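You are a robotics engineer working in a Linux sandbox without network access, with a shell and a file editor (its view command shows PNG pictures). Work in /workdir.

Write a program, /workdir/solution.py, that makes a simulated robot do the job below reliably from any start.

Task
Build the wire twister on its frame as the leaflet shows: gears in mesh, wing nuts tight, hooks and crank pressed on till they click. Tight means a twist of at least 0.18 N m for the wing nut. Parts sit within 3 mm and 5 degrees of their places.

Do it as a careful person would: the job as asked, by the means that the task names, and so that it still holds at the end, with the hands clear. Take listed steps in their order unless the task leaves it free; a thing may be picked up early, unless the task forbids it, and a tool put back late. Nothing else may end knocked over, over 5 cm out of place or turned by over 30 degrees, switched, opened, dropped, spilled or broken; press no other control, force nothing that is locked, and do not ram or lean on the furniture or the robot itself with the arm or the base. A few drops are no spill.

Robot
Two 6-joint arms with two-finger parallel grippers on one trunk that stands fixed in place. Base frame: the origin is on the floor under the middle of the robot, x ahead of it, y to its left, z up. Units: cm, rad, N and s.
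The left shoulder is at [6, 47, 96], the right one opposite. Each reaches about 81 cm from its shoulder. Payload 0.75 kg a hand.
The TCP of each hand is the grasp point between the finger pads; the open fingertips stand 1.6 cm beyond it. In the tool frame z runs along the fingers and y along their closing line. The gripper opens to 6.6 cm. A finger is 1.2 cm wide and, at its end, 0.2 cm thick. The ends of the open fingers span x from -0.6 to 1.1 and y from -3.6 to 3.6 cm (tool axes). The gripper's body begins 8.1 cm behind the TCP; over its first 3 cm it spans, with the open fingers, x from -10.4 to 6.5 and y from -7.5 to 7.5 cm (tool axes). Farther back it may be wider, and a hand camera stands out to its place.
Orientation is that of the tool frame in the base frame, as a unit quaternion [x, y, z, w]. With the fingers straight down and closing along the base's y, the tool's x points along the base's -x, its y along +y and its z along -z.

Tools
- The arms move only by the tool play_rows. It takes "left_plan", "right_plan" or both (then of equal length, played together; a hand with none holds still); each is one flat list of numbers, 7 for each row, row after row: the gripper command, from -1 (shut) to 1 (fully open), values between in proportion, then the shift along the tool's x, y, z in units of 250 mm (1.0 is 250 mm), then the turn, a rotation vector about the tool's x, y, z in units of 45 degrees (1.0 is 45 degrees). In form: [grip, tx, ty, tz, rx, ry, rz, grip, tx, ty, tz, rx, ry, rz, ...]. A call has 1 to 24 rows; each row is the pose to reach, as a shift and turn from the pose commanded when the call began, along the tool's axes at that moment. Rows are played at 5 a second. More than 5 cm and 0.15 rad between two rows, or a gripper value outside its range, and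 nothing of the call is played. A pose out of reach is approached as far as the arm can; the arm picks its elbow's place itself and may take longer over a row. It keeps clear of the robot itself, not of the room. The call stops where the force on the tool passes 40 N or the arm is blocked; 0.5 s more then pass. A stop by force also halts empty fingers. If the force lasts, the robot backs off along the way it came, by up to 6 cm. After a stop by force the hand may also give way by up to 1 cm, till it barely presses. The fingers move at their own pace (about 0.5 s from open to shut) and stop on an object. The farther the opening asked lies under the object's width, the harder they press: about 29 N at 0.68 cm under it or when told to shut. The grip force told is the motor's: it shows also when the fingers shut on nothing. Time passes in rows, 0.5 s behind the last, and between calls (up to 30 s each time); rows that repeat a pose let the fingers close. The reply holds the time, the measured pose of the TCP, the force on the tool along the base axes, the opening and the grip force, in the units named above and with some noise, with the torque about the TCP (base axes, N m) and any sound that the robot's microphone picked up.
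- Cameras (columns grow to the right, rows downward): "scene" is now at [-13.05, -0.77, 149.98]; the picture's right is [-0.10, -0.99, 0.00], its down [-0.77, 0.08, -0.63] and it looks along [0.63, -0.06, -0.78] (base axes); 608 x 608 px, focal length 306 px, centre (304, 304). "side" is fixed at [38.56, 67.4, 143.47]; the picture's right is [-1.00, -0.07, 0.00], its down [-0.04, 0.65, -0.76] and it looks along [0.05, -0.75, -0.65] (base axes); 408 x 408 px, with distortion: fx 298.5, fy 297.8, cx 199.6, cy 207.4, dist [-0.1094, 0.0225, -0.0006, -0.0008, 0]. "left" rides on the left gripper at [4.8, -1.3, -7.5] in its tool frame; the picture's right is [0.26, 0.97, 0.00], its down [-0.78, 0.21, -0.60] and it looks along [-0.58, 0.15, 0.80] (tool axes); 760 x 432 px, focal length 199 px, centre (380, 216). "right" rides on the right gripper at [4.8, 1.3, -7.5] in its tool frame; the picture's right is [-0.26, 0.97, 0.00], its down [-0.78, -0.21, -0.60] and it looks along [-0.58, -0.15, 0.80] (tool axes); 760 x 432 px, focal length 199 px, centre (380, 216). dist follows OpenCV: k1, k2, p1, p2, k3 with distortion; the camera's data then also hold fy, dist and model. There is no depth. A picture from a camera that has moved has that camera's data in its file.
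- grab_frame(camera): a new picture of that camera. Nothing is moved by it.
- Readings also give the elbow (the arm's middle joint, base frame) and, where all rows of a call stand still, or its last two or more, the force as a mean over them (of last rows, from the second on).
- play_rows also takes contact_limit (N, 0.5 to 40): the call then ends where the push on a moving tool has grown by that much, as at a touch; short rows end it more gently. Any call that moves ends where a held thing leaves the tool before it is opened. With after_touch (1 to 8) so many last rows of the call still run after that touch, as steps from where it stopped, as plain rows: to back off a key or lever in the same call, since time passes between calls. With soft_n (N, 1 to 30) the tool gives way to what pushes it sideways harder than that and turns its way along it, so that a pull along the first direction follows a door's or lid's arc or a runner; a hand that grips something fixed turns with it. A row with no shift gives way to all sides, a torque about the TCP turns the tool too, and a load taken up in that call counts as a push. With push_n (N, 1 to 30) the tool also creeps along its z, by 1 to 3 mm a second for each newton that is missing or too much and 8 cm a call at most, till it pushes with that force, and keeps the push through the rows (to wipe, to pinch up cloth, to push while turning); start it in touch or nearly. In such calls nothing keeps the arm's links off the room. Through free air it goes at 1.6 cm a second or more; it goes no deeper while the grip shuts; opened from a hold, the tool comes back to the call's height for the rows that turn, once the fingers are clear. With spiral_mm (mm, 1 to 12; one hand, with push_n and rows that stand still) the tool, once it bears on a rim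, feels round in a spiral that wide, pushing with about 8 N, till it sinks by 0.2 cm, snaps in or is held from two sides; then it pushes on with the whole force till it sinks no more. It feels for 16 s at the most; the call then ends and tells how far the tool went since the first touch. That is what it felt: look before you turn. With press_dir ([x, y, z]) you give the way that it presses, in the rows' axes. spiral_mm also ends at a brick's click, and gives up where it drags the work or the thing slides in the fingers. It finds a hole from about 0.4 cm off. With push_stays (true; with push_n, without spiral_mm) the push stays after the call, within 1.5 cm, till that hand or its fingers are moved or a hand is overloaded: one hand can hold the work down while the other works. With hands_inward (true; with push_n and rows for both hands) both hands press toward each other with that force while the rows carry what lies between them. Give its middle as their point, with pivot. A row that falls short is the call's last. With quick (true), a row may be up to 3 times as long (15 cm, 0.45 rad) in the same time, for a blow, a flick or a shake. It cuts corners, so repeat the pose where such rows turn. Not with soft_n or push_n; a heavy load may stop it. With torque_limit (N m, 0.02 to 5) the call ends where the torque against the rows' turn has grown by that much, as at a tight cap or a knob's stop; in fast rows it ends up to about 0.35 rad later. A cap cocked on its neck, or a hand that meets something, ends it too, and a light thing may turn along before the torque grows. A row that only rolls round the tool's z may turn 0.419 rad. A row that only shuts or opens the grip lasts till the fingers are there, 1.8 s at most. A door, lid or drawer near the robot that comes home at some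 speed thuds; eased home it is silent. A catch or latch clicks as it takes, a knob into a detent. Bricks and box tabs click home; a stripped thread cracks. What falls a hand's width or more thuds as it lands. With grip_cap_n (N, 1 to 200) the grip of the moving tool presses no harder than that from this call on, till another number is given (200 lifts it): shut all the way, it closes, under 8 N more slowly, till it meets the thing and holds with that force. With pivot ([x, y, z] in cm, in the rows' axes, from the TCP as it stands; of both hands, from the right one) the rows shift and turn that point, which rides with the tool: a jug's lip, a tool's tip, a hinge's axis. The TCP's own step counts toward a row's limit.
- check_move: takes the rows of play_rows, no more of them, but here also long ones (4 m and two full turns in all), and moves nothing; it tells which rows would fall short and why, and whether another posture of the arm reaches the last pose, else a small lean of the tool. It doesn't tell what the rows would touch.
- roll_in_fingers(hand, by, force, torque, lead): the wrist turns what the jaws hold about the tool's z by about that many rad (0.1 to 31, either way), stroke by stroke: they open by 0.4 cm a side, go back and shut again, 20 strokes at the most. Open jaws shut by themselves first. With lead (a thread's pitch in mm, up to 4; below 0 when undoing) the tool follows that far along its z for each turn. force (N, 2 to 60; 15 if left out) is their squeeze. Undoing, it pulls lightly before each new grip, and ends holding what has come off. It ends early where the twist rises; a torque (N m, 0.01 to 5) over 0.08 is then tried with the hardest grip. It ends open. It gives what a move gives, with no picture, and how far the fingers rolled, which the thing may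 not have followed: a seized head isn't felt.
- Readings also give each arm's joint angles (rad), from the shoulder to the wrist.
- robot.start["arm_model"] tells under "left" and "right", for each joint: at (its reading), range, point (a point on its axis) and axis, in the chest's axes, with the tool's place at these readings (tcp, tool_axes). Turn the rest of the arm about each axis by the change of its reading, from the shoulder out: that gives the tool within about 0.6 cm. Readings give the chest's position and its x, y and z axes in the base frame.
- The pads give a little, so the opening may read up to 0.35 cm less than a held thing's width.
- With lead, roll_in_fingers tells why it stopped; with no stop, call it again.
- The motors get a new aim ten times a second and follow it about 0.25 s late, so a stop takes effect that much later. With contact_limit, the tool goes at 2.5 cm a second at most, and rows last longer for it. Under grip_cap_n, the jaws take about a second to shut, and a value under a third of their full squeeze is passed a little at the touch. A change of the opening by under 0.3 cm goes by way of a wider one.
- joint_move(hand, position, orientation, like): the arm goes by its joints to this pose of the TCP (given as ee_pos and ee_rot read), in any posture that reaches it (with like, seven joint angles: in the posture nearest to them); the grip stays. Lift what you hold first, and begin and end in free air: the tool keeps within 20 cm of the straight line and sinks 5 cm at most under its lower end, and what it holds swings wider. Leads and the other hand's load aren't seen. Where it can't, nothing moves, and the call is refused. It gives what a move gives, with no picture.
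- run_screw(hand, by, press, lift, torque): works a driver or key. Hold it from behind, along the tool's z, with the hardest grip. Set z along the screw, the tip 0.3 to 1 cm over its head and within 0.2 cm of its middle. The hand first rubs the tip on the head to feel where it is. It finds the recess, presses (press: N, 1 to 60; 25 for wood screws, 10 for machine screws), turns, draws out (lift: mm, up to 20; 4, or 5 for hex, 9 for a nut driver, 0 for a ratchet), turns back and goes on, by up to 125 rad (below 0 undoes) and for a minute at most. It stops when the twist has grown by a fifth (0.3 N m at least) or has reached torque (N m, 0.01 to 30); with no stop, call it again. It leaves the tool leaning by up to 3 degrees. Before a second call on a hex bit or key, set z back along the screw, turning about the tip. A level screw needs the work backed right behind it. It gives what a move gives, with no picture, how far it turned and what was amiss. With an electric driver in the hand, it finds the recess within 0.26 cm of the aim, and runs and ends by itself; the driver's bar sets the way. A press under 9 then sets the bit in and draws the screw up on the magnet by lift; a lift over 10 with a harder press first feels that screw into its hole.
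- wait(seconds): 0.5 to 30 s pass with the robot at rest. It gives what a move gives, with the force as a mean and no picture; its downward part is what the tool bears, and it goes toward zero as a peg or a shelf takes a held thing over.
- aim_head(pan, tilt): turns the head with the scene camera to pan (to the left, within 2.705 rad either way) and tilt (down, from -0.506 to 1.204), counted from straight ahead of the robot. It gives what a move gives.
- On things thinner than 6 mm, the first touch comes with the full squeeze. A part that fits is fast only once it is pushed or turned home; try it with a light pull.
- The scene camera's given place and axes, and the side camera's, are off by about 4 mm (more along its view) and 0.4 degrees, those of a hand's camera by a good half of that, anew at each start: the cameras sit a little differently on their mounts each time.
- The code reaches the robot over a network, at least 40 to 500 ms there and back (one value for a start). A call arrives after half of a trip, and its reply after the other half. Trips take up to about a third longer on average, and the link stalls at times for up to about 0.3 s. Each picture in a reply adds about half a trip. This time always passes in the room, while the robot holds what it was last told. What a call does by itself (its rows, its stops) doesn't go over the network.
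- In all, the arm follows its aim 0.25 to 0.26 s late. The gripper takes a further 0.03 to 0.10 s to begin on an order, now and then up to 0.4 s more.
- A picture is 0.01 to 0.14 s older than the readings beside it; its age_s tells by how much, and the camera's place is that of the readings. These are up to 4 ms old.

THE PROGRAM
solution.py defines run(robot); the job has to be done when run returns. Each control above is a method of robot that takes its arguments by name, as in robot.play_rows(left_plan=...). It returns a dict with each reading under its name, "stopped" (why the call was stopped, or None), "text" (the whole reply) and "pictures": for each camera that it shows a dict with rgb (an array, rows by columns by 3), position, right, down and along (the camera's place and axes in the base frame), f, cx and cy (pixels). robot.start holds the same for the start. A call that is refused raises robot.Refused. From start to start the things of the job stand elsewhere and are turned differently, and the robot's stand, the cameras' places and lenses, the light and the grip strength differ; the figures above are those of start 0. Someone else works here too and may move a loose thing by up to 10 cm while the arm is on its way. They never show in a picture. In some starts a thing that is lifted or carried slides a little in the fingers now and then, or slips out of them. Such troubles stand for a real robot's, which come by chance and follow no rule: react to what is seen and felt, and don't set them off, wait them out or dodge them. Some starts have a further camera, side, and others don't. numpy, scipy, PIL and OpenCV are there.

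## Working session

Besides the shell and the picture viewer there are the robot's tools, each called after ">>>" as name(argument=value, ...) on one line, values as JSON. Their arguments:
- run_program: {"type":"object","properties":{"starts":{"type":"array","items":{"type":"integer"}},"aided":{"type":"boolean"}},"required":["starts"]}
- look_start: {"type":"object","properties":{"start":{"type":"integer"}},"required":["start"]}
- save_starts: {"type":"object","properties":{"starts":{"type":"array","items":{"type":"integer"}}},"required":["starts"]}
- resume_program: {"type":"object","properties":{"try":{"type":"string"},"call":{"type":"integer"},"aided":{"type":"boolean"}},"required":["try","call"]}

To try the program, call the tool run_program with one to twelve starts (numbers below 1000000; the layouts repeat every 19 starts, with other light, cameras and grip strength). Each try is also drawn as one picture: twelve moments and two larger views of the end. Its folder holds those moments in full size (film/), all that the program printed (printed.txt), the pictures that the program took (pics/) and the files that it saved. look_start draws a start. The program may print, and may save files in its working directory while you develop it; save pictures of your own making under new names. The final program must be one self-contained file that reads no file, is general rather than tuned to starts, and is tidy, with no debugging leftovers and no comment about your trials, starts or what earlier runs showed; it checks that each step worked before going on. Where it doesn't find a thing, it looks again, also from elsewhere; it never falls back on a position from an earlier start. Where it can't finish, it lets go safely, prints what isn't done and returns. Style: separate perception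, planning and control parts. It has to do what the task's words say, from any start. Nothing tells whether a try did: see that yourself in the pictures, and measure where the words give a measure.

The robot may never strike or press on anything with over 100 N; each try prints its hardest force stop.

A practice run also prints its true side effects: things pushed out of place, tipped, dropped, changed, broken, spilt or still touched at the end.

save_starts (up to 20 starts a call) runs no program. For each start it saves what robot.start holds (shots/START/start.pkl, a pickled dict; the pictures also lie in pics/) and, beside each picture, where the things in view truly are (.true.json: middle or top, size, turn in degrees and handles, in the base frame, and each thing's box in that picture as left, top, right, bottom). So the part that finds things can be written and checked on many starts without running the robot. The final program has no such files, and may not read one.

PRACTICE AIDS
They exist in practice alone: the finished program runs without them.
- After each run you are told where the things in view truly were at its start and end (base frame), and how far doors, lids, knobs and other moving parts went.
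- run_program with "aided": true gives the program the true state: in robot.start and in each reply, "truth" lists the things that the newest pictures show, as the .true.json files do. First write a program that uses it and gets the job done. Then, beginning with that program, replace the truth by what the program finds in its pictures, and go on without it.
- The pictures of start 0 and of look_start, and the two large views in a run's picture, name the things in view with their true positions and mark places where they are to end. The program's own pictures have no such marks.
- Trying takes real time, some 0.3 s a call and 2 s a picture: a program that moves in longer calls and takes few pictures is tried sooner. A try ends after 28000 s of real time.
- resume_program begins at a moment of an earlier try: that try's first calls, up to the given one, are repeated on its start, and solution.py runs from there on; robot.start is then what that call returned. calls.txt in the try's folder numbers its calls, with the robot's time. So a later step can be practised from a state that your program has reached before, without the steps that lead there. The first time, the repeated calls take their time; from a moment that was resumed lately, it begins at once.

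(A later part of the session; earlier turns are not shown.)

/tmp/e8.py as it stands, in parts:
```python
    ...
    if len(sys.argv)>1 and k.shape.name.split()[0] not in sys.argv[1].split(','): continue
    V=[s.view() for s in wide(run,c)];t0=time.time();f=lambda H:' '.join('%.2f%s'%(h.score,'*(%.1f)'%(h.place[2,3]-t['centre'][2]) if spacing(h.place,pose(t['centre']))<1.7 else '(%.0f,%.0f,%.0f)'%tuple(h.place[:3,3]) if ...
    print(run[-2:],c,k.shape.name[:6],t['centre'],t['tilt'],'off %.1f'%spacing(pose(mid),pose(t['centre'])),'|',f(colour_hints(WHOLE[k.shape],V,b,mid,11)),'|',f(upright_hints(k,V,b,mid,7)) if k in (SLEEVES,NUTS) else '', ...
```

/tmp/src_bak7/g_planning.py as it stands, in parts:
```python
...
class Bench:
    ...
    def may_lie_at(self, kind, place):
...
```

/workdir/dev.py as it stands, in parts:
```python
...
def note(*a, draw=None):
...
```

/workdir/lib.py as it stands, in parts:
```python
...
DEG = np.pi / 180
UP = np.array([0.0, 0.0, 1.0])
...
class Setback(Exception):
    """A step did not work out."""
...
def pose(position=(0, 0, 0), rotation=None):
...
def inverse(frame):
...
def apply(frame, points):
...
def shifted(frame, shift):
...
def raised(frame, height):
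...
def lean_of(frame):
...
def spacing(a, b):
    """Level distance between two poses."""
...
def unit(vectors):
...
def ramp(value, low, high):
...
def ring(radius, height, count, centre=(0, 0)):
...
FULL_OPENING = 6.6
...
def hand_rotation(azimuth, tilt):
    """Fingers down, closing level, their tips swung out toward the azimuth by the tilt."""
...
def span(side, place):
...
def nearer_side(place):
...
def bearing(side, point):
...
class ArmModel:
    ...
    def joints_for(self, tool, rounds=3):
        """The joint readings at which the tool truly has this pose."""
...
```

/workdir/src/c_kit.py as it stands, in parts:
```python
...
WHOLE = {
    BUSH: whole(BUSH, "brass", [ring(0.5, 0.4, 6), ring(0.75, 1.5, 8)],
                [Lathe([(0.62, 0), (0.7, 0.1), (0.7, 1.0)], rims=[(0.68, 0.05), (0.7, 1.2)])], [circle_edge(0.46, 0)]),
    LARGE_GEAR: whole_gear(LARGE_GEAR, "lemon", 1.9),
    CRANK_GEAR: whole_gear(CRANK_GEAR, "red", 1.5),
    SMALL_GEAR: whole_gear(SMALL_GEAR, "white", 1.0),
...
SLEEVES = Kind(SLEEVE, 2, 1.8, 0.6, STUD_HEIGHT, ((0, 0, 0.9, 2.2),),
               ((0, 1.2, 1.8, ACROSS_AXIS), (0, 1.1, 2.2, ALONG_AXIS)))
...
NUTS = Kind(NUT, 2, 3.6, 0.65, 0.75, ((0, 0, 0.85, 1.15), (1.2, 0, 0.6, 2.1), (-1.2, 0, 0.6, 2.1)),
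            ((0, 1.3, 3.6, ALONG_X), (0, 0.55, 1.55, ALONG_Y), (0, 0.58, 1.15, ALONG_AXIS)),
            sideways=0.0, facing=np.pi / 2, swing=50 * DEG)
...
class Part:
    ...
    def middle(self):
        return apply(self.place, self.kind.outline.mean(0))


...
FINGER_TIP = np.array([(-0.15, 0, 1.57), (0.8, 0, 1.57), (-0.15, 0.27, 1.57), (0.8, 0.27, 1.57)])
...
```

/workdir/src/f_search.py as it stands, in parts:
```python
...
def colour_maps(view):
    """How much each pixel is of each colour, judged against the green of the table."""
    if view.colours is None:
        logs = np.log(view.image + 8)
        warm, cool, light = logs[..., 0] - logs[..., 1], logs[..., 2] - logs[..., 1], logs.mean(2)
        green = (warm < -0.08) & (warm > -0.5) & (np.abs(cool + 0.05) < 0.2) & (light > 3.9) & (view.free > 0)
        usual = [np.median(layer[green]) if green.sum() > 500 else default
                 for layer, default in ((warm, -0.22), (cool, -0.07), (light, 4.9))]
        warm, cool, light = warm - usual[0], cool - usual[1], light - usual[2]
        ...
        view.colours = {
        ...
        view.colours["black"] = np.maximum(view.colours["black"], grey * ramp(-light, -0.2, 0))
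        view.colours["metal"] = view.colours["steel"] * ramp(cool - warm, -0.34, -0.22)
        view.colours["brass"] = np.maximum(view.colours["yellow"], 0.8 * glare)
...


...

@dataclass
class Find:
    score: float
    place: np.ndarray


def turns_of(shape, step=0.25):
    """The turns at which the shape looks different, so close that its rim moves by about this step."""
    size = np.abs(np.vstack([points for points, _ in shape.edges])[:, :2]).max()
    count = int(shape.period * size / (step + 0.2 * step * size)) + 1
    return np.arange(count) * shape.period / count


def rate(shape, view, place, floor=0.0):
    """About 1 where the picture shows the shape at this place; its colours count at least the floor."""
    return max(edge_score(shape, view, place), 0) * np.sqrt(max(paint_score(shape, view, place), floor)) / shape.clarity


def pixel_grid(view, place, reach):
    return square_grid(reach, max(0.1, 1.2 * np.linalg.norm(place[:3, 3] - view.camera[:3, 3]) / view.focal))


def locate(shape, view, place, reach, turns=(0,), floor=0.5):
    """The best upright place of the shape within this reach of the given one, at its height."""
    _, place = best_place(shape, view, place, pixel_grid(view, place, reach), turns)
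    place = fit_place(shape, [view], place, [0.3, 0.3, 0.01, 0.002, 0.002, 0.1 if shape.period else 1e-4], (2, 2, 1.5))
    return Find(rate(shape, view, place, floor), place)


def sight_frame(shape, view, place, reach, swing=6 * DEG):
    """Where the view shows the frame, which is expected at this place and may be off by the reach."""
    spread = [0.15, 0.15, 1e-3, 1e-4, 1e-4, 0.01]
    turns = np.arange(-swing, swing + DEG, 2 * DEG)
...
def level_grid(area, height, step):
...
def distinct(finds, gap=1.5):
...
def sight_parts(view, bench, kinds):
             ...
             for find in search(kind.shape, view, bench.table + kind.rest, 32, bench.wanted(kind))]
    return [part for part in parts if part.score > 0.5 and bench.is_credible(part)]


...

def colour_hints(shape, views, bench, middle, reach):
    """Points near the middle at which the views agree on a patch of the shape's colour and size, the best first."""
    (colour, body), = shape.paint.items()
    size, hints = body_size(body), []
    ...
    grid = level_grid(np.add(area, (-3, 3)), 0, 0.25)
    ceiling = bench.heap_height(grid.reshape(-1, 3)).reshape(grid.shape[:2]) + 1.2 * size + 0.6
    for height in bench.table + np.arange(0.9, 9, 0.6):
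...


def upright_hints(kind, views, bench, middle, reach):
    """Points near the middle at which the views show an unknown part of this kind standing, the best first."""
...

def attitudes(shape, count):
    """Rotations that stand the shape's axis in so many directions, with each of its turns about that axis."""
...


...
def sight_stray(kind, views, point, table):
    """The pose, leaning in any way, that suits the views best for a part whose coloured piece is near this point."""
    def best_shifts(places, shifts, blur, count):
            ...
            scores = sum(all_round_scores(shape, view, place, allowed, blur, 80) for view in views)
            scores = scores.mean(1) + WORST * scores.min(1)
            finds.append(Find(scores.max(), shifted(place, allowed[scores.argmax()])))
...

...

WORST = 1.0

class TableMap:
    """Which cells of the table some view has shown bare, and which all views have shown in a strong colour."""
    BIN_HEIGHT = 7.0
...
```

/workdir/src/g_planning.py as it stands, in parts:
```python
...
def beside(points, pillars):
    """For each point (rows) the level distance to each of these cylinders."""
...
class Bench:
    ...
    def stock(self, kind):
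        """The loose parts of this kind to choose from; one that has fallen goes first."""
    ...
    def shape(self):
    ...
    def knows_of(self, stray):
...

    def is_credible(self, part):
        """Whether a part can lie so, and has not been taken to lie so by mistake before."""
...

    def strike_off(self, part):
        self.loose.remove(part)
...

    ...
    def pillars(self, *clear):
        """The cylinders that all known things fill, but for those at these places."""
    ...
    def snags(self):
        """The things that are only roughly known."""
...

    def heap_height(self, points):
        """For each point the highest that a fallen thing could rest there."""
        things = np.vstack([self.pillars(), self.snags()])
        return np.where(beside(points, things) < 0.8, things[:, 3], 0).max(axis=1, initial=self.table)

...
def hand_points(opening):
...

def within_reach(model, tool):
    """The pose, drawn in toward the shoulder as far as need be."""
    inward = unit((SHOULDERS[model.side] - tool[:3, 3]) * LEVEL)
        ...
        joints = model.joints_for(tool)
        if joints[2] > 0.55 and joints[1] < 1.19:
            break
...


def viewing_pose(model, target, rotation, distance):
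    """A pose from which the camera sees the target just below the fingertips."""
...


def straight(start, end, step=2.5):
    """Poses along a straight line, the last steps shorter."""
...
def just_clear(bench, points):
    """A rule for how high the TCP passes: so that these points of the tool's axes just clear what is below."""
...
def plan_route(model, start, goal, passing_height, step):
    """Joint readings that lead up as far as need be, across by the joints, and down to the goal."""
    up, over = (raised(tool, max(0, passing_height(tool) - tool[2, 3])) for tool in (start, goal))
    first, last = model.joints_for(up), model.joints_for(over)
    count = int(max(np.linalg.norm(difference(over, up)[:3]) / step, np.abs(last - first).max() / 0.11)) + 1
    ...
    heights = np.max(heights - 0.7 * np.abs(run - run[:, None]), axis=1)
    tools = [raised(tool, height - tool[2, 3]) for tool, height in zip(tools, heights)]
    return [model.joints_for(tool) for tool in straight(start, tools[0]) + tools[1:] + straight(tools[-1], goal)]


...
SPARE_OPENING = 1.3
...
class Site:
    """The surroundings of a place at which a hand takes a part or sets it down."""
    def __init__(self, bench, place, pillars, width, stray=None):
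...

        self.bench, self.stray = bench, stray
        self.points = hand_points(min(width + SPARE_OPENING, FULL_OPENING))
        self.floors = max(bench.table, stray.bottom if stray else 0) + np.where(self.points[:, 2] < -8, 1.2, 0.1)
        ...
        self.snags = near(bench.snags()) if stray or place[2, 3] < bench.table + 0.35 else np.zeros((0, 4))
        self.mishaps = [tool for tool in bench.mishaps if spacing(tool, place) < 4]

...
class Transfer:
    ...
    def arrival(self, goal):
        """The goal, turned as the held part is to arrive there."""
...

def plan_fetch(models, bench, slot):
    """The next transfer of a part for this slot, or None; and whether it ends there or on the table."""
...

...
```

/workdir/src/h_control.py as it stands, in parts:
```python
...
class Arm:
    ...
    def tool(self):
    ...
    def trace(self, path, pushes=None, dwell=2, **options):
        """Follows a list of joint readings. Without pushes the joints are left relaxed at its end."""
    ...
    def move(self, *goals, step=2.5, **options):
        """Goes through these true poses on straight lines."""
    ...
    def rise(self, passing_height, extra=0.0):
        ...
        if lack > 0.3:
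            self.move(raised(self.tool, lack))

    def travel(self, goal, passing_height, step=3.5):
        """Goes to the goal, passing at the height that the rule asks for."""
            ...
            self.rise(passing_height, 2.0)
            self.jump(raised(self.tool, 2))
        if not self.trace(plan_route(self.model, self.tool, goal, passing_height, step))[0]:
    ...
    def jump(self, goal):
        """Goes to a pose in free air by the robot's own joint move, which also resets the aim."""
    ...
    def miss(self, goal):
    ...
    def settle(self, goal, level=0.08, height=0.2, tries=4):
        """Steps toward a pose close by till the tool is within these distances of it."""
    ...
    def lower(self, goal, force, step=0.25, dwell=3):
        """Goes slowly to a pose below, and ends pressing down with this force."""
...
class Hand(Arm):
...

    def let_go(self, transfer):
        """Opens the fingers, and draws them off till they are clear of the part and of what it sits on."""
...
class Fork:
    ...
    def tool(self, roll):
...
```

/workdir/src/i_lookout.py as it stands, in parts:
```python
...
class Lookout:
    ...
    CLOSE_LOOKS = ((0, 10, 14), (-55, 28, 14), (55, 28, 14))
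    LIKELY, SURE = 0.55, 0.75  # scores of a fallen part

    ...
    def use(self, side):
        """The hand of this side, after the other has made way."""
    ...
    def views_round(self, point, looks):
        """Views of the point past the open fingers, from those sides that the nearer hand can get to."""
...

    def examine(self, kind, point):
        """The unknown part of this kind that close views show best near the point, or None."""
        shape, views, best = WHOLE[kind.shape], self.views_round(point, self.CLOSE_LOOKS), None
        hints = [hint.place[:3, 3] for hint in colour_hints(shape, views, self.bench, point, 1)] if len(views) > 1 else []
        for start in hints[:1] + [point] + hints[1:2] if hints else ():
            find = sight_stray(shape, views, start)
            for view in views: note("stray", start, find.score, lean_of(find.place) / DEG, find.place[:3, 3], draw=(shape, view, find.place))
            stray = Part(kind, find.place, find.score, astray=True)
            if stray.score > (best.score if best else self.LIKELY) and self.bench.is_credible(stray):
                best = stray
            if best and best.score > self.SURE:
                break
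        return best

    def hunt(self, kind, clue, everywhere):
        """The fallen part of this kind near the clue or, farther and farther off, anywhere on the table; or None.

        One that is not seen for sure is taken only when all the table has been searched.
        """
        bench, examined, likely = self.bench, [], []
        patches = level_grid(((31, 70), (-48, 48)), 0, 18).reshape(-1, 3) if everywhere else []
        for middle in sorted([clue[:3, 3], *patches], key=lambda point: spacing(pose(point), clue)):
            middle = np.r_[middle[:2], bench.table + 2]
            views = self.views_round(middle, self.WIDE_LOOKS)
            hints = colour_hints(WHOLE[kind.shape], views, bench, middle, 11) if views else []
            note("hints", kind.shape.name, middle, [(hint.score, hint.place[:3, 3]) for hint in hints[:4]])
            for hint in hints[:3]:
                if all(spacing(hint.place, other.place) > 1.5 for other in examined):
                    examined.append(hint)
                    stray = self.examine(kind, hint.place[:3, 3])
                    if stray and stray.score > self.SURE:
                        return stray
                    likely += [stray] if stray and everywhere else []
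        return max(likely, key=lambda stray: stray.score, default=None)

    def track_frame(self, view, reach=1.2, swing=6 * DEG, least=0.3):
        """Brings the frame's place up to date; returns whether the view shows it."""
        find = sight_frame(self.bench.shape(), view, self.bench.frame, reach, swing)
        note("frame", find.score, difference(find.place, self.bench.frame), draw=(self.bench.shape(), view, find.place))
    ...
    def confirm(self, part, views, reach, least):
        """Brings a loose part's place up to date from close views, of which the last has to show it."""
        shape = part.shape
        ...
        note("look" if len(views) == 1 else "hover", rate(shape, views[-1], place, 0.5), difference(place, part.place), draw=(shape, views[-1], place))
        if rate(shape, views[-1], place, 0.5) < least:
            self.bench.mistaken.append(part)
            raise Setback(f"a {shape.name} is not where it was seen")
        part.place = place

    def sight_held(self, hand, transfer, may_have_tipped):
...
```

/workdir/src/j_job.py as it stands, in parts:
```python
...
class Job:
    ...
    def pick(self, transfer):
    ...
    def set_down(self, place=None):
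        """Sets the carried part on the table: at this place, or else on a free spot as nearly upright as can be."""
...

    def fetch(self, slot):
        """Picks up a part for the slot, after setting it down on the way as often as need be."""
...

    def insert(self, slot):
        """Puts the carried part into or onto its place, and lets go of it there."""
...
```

```bash
cd /workdir && python3 - <<'E'
def sub(f,a,b):
    s=open(f).read(); assert s.count(a)==1,(f,a,s.count(a))
    open(f,'w').write(s.replace(a,b))
f='src/f_search.py'
sub(f,'''view.colours["steel"] * ramp(cool - warm, -0.34, -0.22)''','''view.colours["steel"] * ramp(cool - warm, -0.34, -0.22) * ramp(light, -0.45, -0.2)''')
sub(f,'''def colour_hints(shape, views, bench, middle, reach):
    """Points near the middle at which the views agree on a patch of the shape's colour and size, the best first."""
    (colour, body), = shape.paint.items()''','''def colour_hints(kind, views, bench, middle, reach):
    """Points near the middle at which the views agree on a patch of the kind's colour and size, the best first."""
    (colour, body), = WHOLE[kind.shape].paint.items()''')
sub(f,'''bench.heap_height(grid.reshape(-1, 3)).reshape(grid.shape[:2]) + 1.2 * size + 0.6''','''bench.heap_height(grid.reshape(-1, 3), kind.radius).reshape(grid.shape[:2]) + min(kind.height, 3)''')
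sub(f,'''scores.mean(1) + WORST * scores.min(1)''','''scores.mean(1) + scores.min(1)''')
sub(f,'''
WORST = 1.0

''','''

''')
sub(f,'''    return [part for part in parts if part.score > 0.5 and bench.is_credible(part)]''','''    return [part for part in parts if part.score > 0.5 and bench.may_lie_at(part)]''')
g='src/g_planning.py'
sub(g,'''    def heap_height(self, points):
        """For each point the highest that a fallen thing could rest there."""
        things = np.vstack([self.pillars(), self.snags()])
        return np.where(beside(points, things) < 0.8,''','''    def heap_height(self, points, radius):
        """For each point the highest that a fallen thing of this radius could rest there."""
        things = np.vstack([self.pillars(), self.snags()])
        return np.where(beside(points, things) < radius,''')
s=open(g).read();a=s.index('    def is_credible(');b=s.index('    def strike_off(')
s=s[:a]+'''    def may_lie_at(self, part):
        """Whether a part can be laid out so, and has not been taken to lie so by mistake before."""
        x, y, _ = (inverse(self.frame) @ part.place)[:3, 3]
        doubts = sum(other.kind is part.kind and spacing(other.place, part.place) < 1 for other in self.mistaken)
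        return (abs(x) > 7.0 or abs(y + 1.5) > 9.2) and doubts < 2

    def has_failed_at(self, part):
        return any(spacing(tool, pose(part.middle)) < 2.5 for tool in self.mishaps)

'''+s[b:]
open(g,'w').write(s)
sub(g,'''def within_reach(model, tool):
    """The pose, drawn in toward the shoulder as far as need be."""''','''def within_reach(model, tool, bend=0.55):
    """The pose, drawn in toward the shoulder till the elbow is bent by so much."""''')
sub(g,'''        if joints[2] > 0.55 and joints[1] < 1.19:''','''        if joints[2] > bend and joints[1] < 1.19:''')
sub(g,'''    up, over = (raised(tool, max(0, passing_height(tool) - tool[2, 3])) for tool in (start, goal))
''','''    up, over = (lifted(model, tool, passing_height(tool) - tool[2, 3]) for tool in (start, goal))
''')
sub(g,'''    tools = [raised(tool, height - tool[2, 3]) for tool, height in zip(tools, heights)]
''','''    tools = [lifted(model, tool, height - tool[2, 3]) for tool, height in zip(tools, heights)]
''')
sub(g,'''def viewing_pose(''','''def lifted(model, tool, height):
    """The pose raised by so much, if at all, without stretching the arm straight."""
    return within_reach(model, raised(tool, height), 0.45) if height > 0 else tool


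def viewing_pose(''')
sub(g,'''def plan_fetch(models, bench, slot):''','''@dataclass
class Stroke:
    """How a fingertip draws a part away: the tool's pose when it presses on the part, and its shift from there."""
    side: str
    start: np.ndarray
    shift: np.ndarray
    cost: float


def plan_stroke(models, bench, part):
    """How to draw a fallen part out into the open, and toward the hands; None if it is hemmed in."""
    middle, outline = part.body, apply(part.place, part.kind.outline)
    top = outline[np.linalg.norm(outline[:, :2] - middle[:2], axis=1) < 1.5, 2].max()
    things = np.vstack([bench.pillars(part.place), bench.snags()])
    things, best = things[things[:, 3] > part.bottom + 0.4], None
    site = Site(bench, part.place, bench.pillars(part.place), -SPARE_OPENING, part)
    for way in ring(1, 0, 16):
        room = np.minimum(beside(middle + np.outer((0, 1, 2, 3.5), way), things).min(axis=1), 3.5)
        if room[1:].min() < min(room[0], 1.0) or room[-1] < 1.2:
            continue
        for model, turned, tilt in itertools.product(models, np.arange(-60, 61, 30) * DEG, np.arange(0, 46, 5) * DEG):
            rotation = hand_rotation(bearing(model.side, middle) + turned, tilt)
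            start = pose(np.r_[middle[:2] - 0.25 * way[:2], top - 0.2] - rotation @ FINGER_TIP[1], rotation)
            cost = 2.5 * tilt ** 2 - room[1:].sum() + 0.2 * np.linalg.norm((middle + 3.5 * way)[:2] - bench.MIDDLE)
            if best is None or cost < best.cost:
                cost += sum(site.cost(model, shifted(start, far * way)) for far in (0, 1.7, 3.5)) / 3
            if cost < (best.cost if best else np.inf):
                best = Stroke(model.side, start, 3.5 * way, cost)
    return best


def plan_fetch(models, bench, slot):''')
sub(g,'''        self.points = hand_points(min(width + SPARE_OPENING, FULL_OPENING))''','''        self.points = hand_points(min(width + SPARE_OPENING, FULL_OPENING) if width else 0)''')
sub(g,'''bench.pillars(part.place), -SPARE_OPENING, part)''','''bench.pillars(part.place), 0, part)''')
sub(g,'''        self.mishaps = [tool for tool in bench.mishaps if spacing(tool, place) < 4]''','''        self.mishaps = [tool for tool in bench.mishaps if width and spacing(tool, place) < 4]''')
k='src/c_kit.py'
sub(k,'''        return apply(self.place, self.kind.outline.mean(0))
''','''        """The middle of its coloured piece."""
        (_, body), = WHOLE[self.kind.shape].paint.items()
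        return apply(self.place, body.mean(0))
''')
sub(g,'middle, outline = part.body,','middle, outline = part.middle,')
h='src/h_control.py'
sub(h,'''            self.move(raised(self.tool, lack))''','''            self.move(lifted(self.model, self.tool, lack))''')
sub(h,'''            self.jump(raised(self.tool, 2))''','''            self.jump(lifted(self.model, self.tool, 2))''')
sub(h,'''    def let_go(self, transfer):''','''    def rake(self, stroke):
        """Presses a fingertip on a part, and draws the part away with it."""
        self.settle(raised(stroke.start, 0.8), 0.12, 0.3)
        self.lower(stroke.start, 3.0)
        path = [self.model.joints_for(tool) for tool in straight(stroke.start, shifted(stroke.start, stroke.shift), 0.35)]
        self.trace(path, [unit(stroke.shift) - 3.0 * UP] * len(path))
        note("raked", self.miss(shifted(stroke.start, stroke.shift)))
        self.move(raised(self.tool, 3), step=0.8)

    def let_go(self, transfer):''')
l='src/i_lookout.py'
s=open(l).read()
a=s.index('    def examine(');b=s.index('    def track_frame(')
s=s[:a]+'''    def examine(self, kind, point):
        """The unknown part of this kind that close views show best near the point, or None."""
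        views, best = self.views_round(point, self.CLOSE_LOOKS), None
        if len(views) < 2:
            return None
        starts = [hint.place[:3, 3] for hint in colour_hints(kind, views, self.bench, point, 1)[:1]]
        for start in starts + [point] * all(np.linalg.norm(start - point) > 0.5 for start in starts):
            find = sight_stray(kind, views, start, self.bench.table)
            for view in views: note("stray", start, find.score, lean_of(find.place) / DEG, find.place[:3, 3], draw=(WHOLE[kind.shape], view, find.place))
            stray = Part(kind, find.place, find.score, astray=True)
            if stray.score > (best.score if best else self.LIKELY) and not self.bench.knows_of(stray):
                best = stray
            if best and best.score > self.SURE:
                break
        return best

    def hunt(self, kind, clue, everywhere):
        """The fallen part of this kind near the clue or, farther and farther off, anywhere on the table; or None.

        One that is not seen for sure is taken only when all the table has been searched.
        """
        bench, examined, likely = self.bench, [], []
        patches = level_grid(((31, 70), (-48, 48)), 0, 18).reshape(-1, 3) if everywhere else []
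        for middle in sorted([clue[:3, 3], *patches], key=lambda point: spacing(pose(point), clue)):
            middle = np.r_[middle[:2], bench.table + 2]
            views = self.views_round(middle, self.WIDE_LOOKS)
            hints = stray_hints(kind, views, bench, middle) if views else []
            note("hints", kind.shape.name, middle, [(hint.score, hint.place[:3, 3]) for hint in hints[:5]])
            fresh = [hint for hint in hints[:5] if all(spacing(hint.place, other.place) > 1.5 for other in examined)]
            for hint in fresh[:2] if examined else fresh:
                examined.append(hint)
                stray = self.examine(kind, hint.place[:3, 3])
                if stray and stray.score > self.SURE:
                    return stray
                likely += [stray] if stray and everywhere else []
        return max(likely, key=lambda stray: stray.score, default=None)

'''+s[b:]
s=s.replace('LIKELY, SURE = 0.55, 0.75','LIKELY, SURE = 0.42, 0.58')
a='''        if rate(shape, views[-1], place, 0.5) < least:
            self.bench.mistaken.append(part)
            raise Setback(f"a {shape.name} is not where it was seen")
        part.place = place
'''
assert a in s
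s=s.replace(a,'''        if rate(shape, views[-1], place, 0.5) > max(least, 0.7 * part.astray):
            part.place = place
        elif not part.astray:
            self.bench.mistaken.append(part)
            raise Setback(f"a {shape.name} is not where it was seen")
''').replace('''from close views, of which the last has to show it."""''','''from close views. The last has to show it, unless it has fallen."""''')
open(l,'w').write(s)
sub(f,'''def attitudes(''','''def stray_hints(kind, views, bench, middle):
    """Points within the hands' reach at which a fallen part may lie, the best first. Steel has little colour to go by."""
    hints = colour_hints(kind, views, bench, middle, 11)
    if kind in (SLEEVES, NUTS):
        hints += [Find(1.3 * hint.score, hint.place) for hint in upright_hints(kind, views, bench, middle, 8) if hint.score > 0.3]
    return [hint for hint in distinct(hints) if hint.score > 0.15 and span(nearer_side(hint.place), hint.place) < 78]


def attitudes(''')
j='src/j_job.py'
s=open(j).read();a=s.index('    def fetch(');b=s.index('    def insert(')
s=s[:a]+'''    def rake(self, part, stroke):
        """Draws a fallen part out of a tight spot; returns it as it should lie then."""
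        bench, hand = self.bench, self.lookout.use(stroke.side)
        note("RAKE", stroke.side, stroke.start[:3, 3], stroke.shift, (np.pi - lean_of(stroke.start)) / DEG)
        hand.grip = 0
        hand.travel(raised(stroke.start, 2), just_clear(bench, hand_points(0)))
        bench.strike_off(part)
        hand.rake(stroke)
        return Part(part.kind, shifted(part.place, stroke.shift / 2))

    def fetch(self, slot):
        """Picks up a part for the slot, after drawing it clear or setting it down on the way as often as need be."""
        bench, kind = self.bench, slot.kind
        for _ in range(7):
            first, (transfer, final) = bench.stock(kind)[0], plan_fetch(self.models, bench, slot)
            awkward = first.astray and (transfer is None or bench.has_failed_at(first))
            if awkward and (stroke := plan_stroke(self.models, bench, first)):
                part = self.lookout.examine(kind, self.rake(first, stroke).middle)
            elif transfer is None:
                bench.mistaken.append(first)
                bench.strike_off(first)
                raise Setback(f"no hand can take hold of a {kind.shape.name}")
            else:
                self.pick(transfer)
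                if final:
                    return
                part = self.set_down(None if transfer.end is None else transfer.arrival(transfer.end))
                if kind.stand or transfer.part.astray:
                    part = self.lookout.examine(kind, part.middle)
            if part is None:
                raise Setback(f"a {kind.shape.name} is not where it was left")
            bench.loose.append(part)
        raise Setback(f"a {kind.shape.name} will not stand up")

'''+s[b:]
open(j,'w').write(s)
E
./build.sh dev.py; sed -i "s/f(colour_hints(WHOLE\[k.shape\],V,b,mid,11)),'|',f(upright_hints(k,V,b,mid,7)) if k in (SLEEVES,NUTS) else ''/f(stray_hints(k,V,b,mid))/; s/for h in H\[:4\]/for h in H[:5]/" /tmp/e8.py; python3 /tmp/e8.py sleeve,wing,cover,small | sed 's/0\.\([0-9][0-9]\)/.\1/g'; sed -i 's/colour_hints(WHOLE\[k.shape\],/colour_hints(k,/' /tmp/e3.py; cat res.sh
```

```text
47 383 small  [59.8, -10.3, 79.1] 0 off 1.1 | .44*(0.1) .28 .21 .18 .17 1s
47 534 sleeve [61.8, 12.2, 75.9] 0 off 1.8 | .72*(-0.0) .26 .24 .24 .22*(0.3) 3s
48 402 small  [60.5, -18.2, 75.5] 116 off 4.7 | .34*(0.6) .25 .24 .23 .20 1s
48 560 small  [60.4, -9.0, 79.0] 11 off 0.9 | .40(62,-10,77) .31(62,-12,77) .26 .26 .24 1s
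48 769 small  [42.2, -4.3, 75.5] 116 off 8.1 | .37*(0.6) .27 .25 .21 .21 1s
49 281 small  [58.7, -10.1, 79.1] 0 off 2.0 | .39*(-0.7) .28 .24 .21 .19 1s
49 433 sleeve [66.6, 13.5, 74.9] 90 off 10.4 | .49(60,2,77) .41*(0.5) .38(53,3,77) .27 .26 3s
49 552 sleeve [44.6, -6.8, 74.9] 90 off 2.0 | .50*(0.5) .38(50,-13,77) .28 .26 .25 3s
49 830 cover [56.2, -3.1, 81.9] 0 off 0.2 | .46(55,-2,83) 1s
49 883 wing n [36.1, -12.1, 75.0] 0 off 0.3 | .59*(-0.1) .25 .17 4s
49 1064 wing n [45.3, -1.3, 74.6] 117 off 3.5 | .49(38,6,75) .31*(0.2) .28 .17 3s
51 244 small  [64.9, -16.3, 75.5] 116 off 15.3 | .31(61,-2,77) .29 .29 .26 .25 1s
51 414 small  [59.6, -10.6, 79.1] 0 off 1.7 | .40*(0.0) .37(65,-17,77) .35(63,-12,76) .32(61,-3,77) .30 1s
53 242 small  [60.0, -20.4, 78.5] 0 off 2.9 | .56*(-0.6) .42(63,-11,77) .29 .28 .28 1s
53 371 sleeve [47.6, -7.9, 75.1] 0 off 2.5 | .69*(-0.1) .35(51,-12,77) .31(55,-12,77) .26 .26 3s
53 447 wing n [48.3, -8.7, 74.8] 93 off 2.3 | .41*(0.1) .16 .16 3s
54 407 sleeve [51.5, 15.6, 74.9] 90 off 1.8 | .54*(0.7) .26 .24 .22 .19 4s
54 501 sleeve [50.3, -10.5, 77.7] 0 off 1.6 | .63*(-0.0) .40(54,-13,77) .40(50,-13,77) .33(55,-20,76) .28 3s
#!/bin/bash
# ./res.sh RUN INDEX [STOP] [extra files]: builds solution.py to resume after checkpoint INDEX of RUN; prints the call number
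cd /workdir; run=$1; i=$(printf %02d $2); stop=${3:-99}; shift; shift; shift
python3 -c "
import base64,zlib
print('RESUME = %r; STOP = $stop'%base64.b64encode(zlib.compress(open('runs/$run/ck$i.pkl','rb').read())).decode())" > /tmp/resume_blob.py
./build.sh dev.py /tmp/resume_blob.py "$@"; grep "CHECKPOINT $((10#$i))\b" runs/$run/log.txt
```

```bash
cd /workdir && A=small,bush,sleeve,wing,crank,large,cover; (timeout 570 python3 /tmp/e3.py 0 $A > /tmp/o0 2>&1 & timeout 570 python3 /tmp/e3.py 1 $A > /tmp/o1 2>&1; wait); cat /tmp/o0 /tmp/o1 | sort -k3,3 -s | sed 's/hint \[[^]]*\]//' | awk '{printf "%s | ", $0; if (NR%3==0) print ""}'
```

```text
47 240 bush 180  1.18 179 True 4s | 48 168 bush 44  0.80 44 True 4s | 48 255 bush 0  1.17 0 True 4s | 
50 107 bush 0  1.20 0 True 6s | 50 307 bush 180  1.19 176 True 4s | 50 396 bush 31  0.93 31 True 5s | 
50 498 bush 75  0.88 73 True 3s | 52 147 bush 180  0.88 179 True 4s | 52 1877 bush 0  0.05 65 False 6s | 
54 149 bush 75  0.95 75 True 3s | 54 206 bush 75  1.03 74 True 3s | 47 137 bush 0  1.23 0 True 4s | 
47 263 bush 75  0.76 75 True 4s | 48 228 bush 75  0.92 74 True 3s | 48 303 bush 43  0.81 43 True 6s | 
49 179 bush 0  1.16 0 True 5s | 50 219 bush 0  0.99 0 True 5s | 50 333 bush 75  0.88 75 True 4s | 
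50 457 bush 75  0.94 74 True 5s | 52 170 bush 180  0.89 178 True 5s | 54 173 bush 0  1.28 0 True 5s | 
41 166 bush 43  0.92 43 True 5s | 49 837 cover 0  1.16 0 True 117s | 47 464 crank  126  0.94 126 True 7s | 
47 487 crank  34  1.05 34 True 5s | 49 379 crank  34  0.94 34 True 8s | 47 317 large  27  0.22 40 False 6s | 
41 405 large  0  0.99 0 True 10s | 49 441 sleeve 90  0.73 89 True 5s | 49 491 sleeve 0  0.86 0 True 6s | 
49 667 sleeve 90  0.58 89 True 5s | 54 437 sleeve 0  0.84 0 True 4s | 49 466 sleeve 90  0.66 89 True 5s | 
49 560 sleeve 90  0.54 89 True 4s | 49 777 sleeve 0  0.89 0 True 5s | 53 379 sleeve 0  0.85 0 True 5s | 
54 415 sleeve 90  0.70 90 True 4s | 48 410 small  116  0.73 116 True 14s | 48 505 small  45  0.90 44 True 10s | 
48 574 small  45  0.67 44 True 17s | 48 743 small  45  0.93 44 True 12s | 48 859 small  116  0.63 120 True 11s | 
49 288 small  0  1.00 0 True 18s | 51 587 small  116  0.76 116 True 14s | 47 390 small  0  1.01 0 True 15s | 
48 447 small  117  0.80 118 True 12s | 48 567 small  45  0.84 44 True 17s | 48 719 small  44  1.00 44 True 17s | 
48 777 small  116  0.65 118 True 11s | 51 421 small  0  0.98 0 True 18s | 51 644 small  116  0.76 119 True 11s | 
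49 1074 wing n 117  0.59 116 True 16s | 53 477 wing n 93  0.93 86 True 25s | 49 891 wing n 0  0.61 0 True 25s | 
49 1108 wing n 66  0.98 65 True 22s | 53 529 wing n 93  0.46 49 False 21s | 
```

```bash
cd /workdir && ls && wc -l src/*.py && cat build.sh && cat res.sh
```

```text
build.sh
dev.py
devlib.py
dr.py
ds.py
dx.py
f.sh
fitlib.py
lg.sh
lib.py
mont.py
off.py
ov.py
pics
plot.py
prog.py
res.sh
runs
shots
solution.py
src
start0
v
   213 src/a_geometry.py
   135 src/b_shapes.py
   270 src/c_kit.py
   164 src/d_vision.py
   127 src/e_calib.py
   311 src/f_search.py
   502 src/g_planning.py
   324 src/h_control.py
   223 src/i_lookout.py
   294 src/j_job.py
  2563 total
#!/bin/bash
# ./build.sh [dev files...]: concatenates src/*.py (+ extras) into solution.py; lib.py is always the plain one
cd /workdir; cat src/[a-z]_*.py > lib.py; cat lib.py "$@" > solution.py
#!/bin/bash
# ./res.sh RUN INDEX [STOP] [extra files]: builds solution.py to resume after checkpoint INDEX of RUN; prints the call number
cd /workdir; run=$1; i=$(printf %02d $2); stop=${3:-99}; shift; shift; shift
python3 -c "
import base64,zlib
print('RESUME = %r; STOP = $stop'%base64.b64encode(zlib.compress(open('runs/$run/ck$i.pkl','rb').read())).decode())" > /tmp/resume_blob.py
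./build.sh dev.py /tmp/resume_blob.py "$@"; grep "CHECKPOINT $((10#$i))\b" runs/$run/log.txt
```

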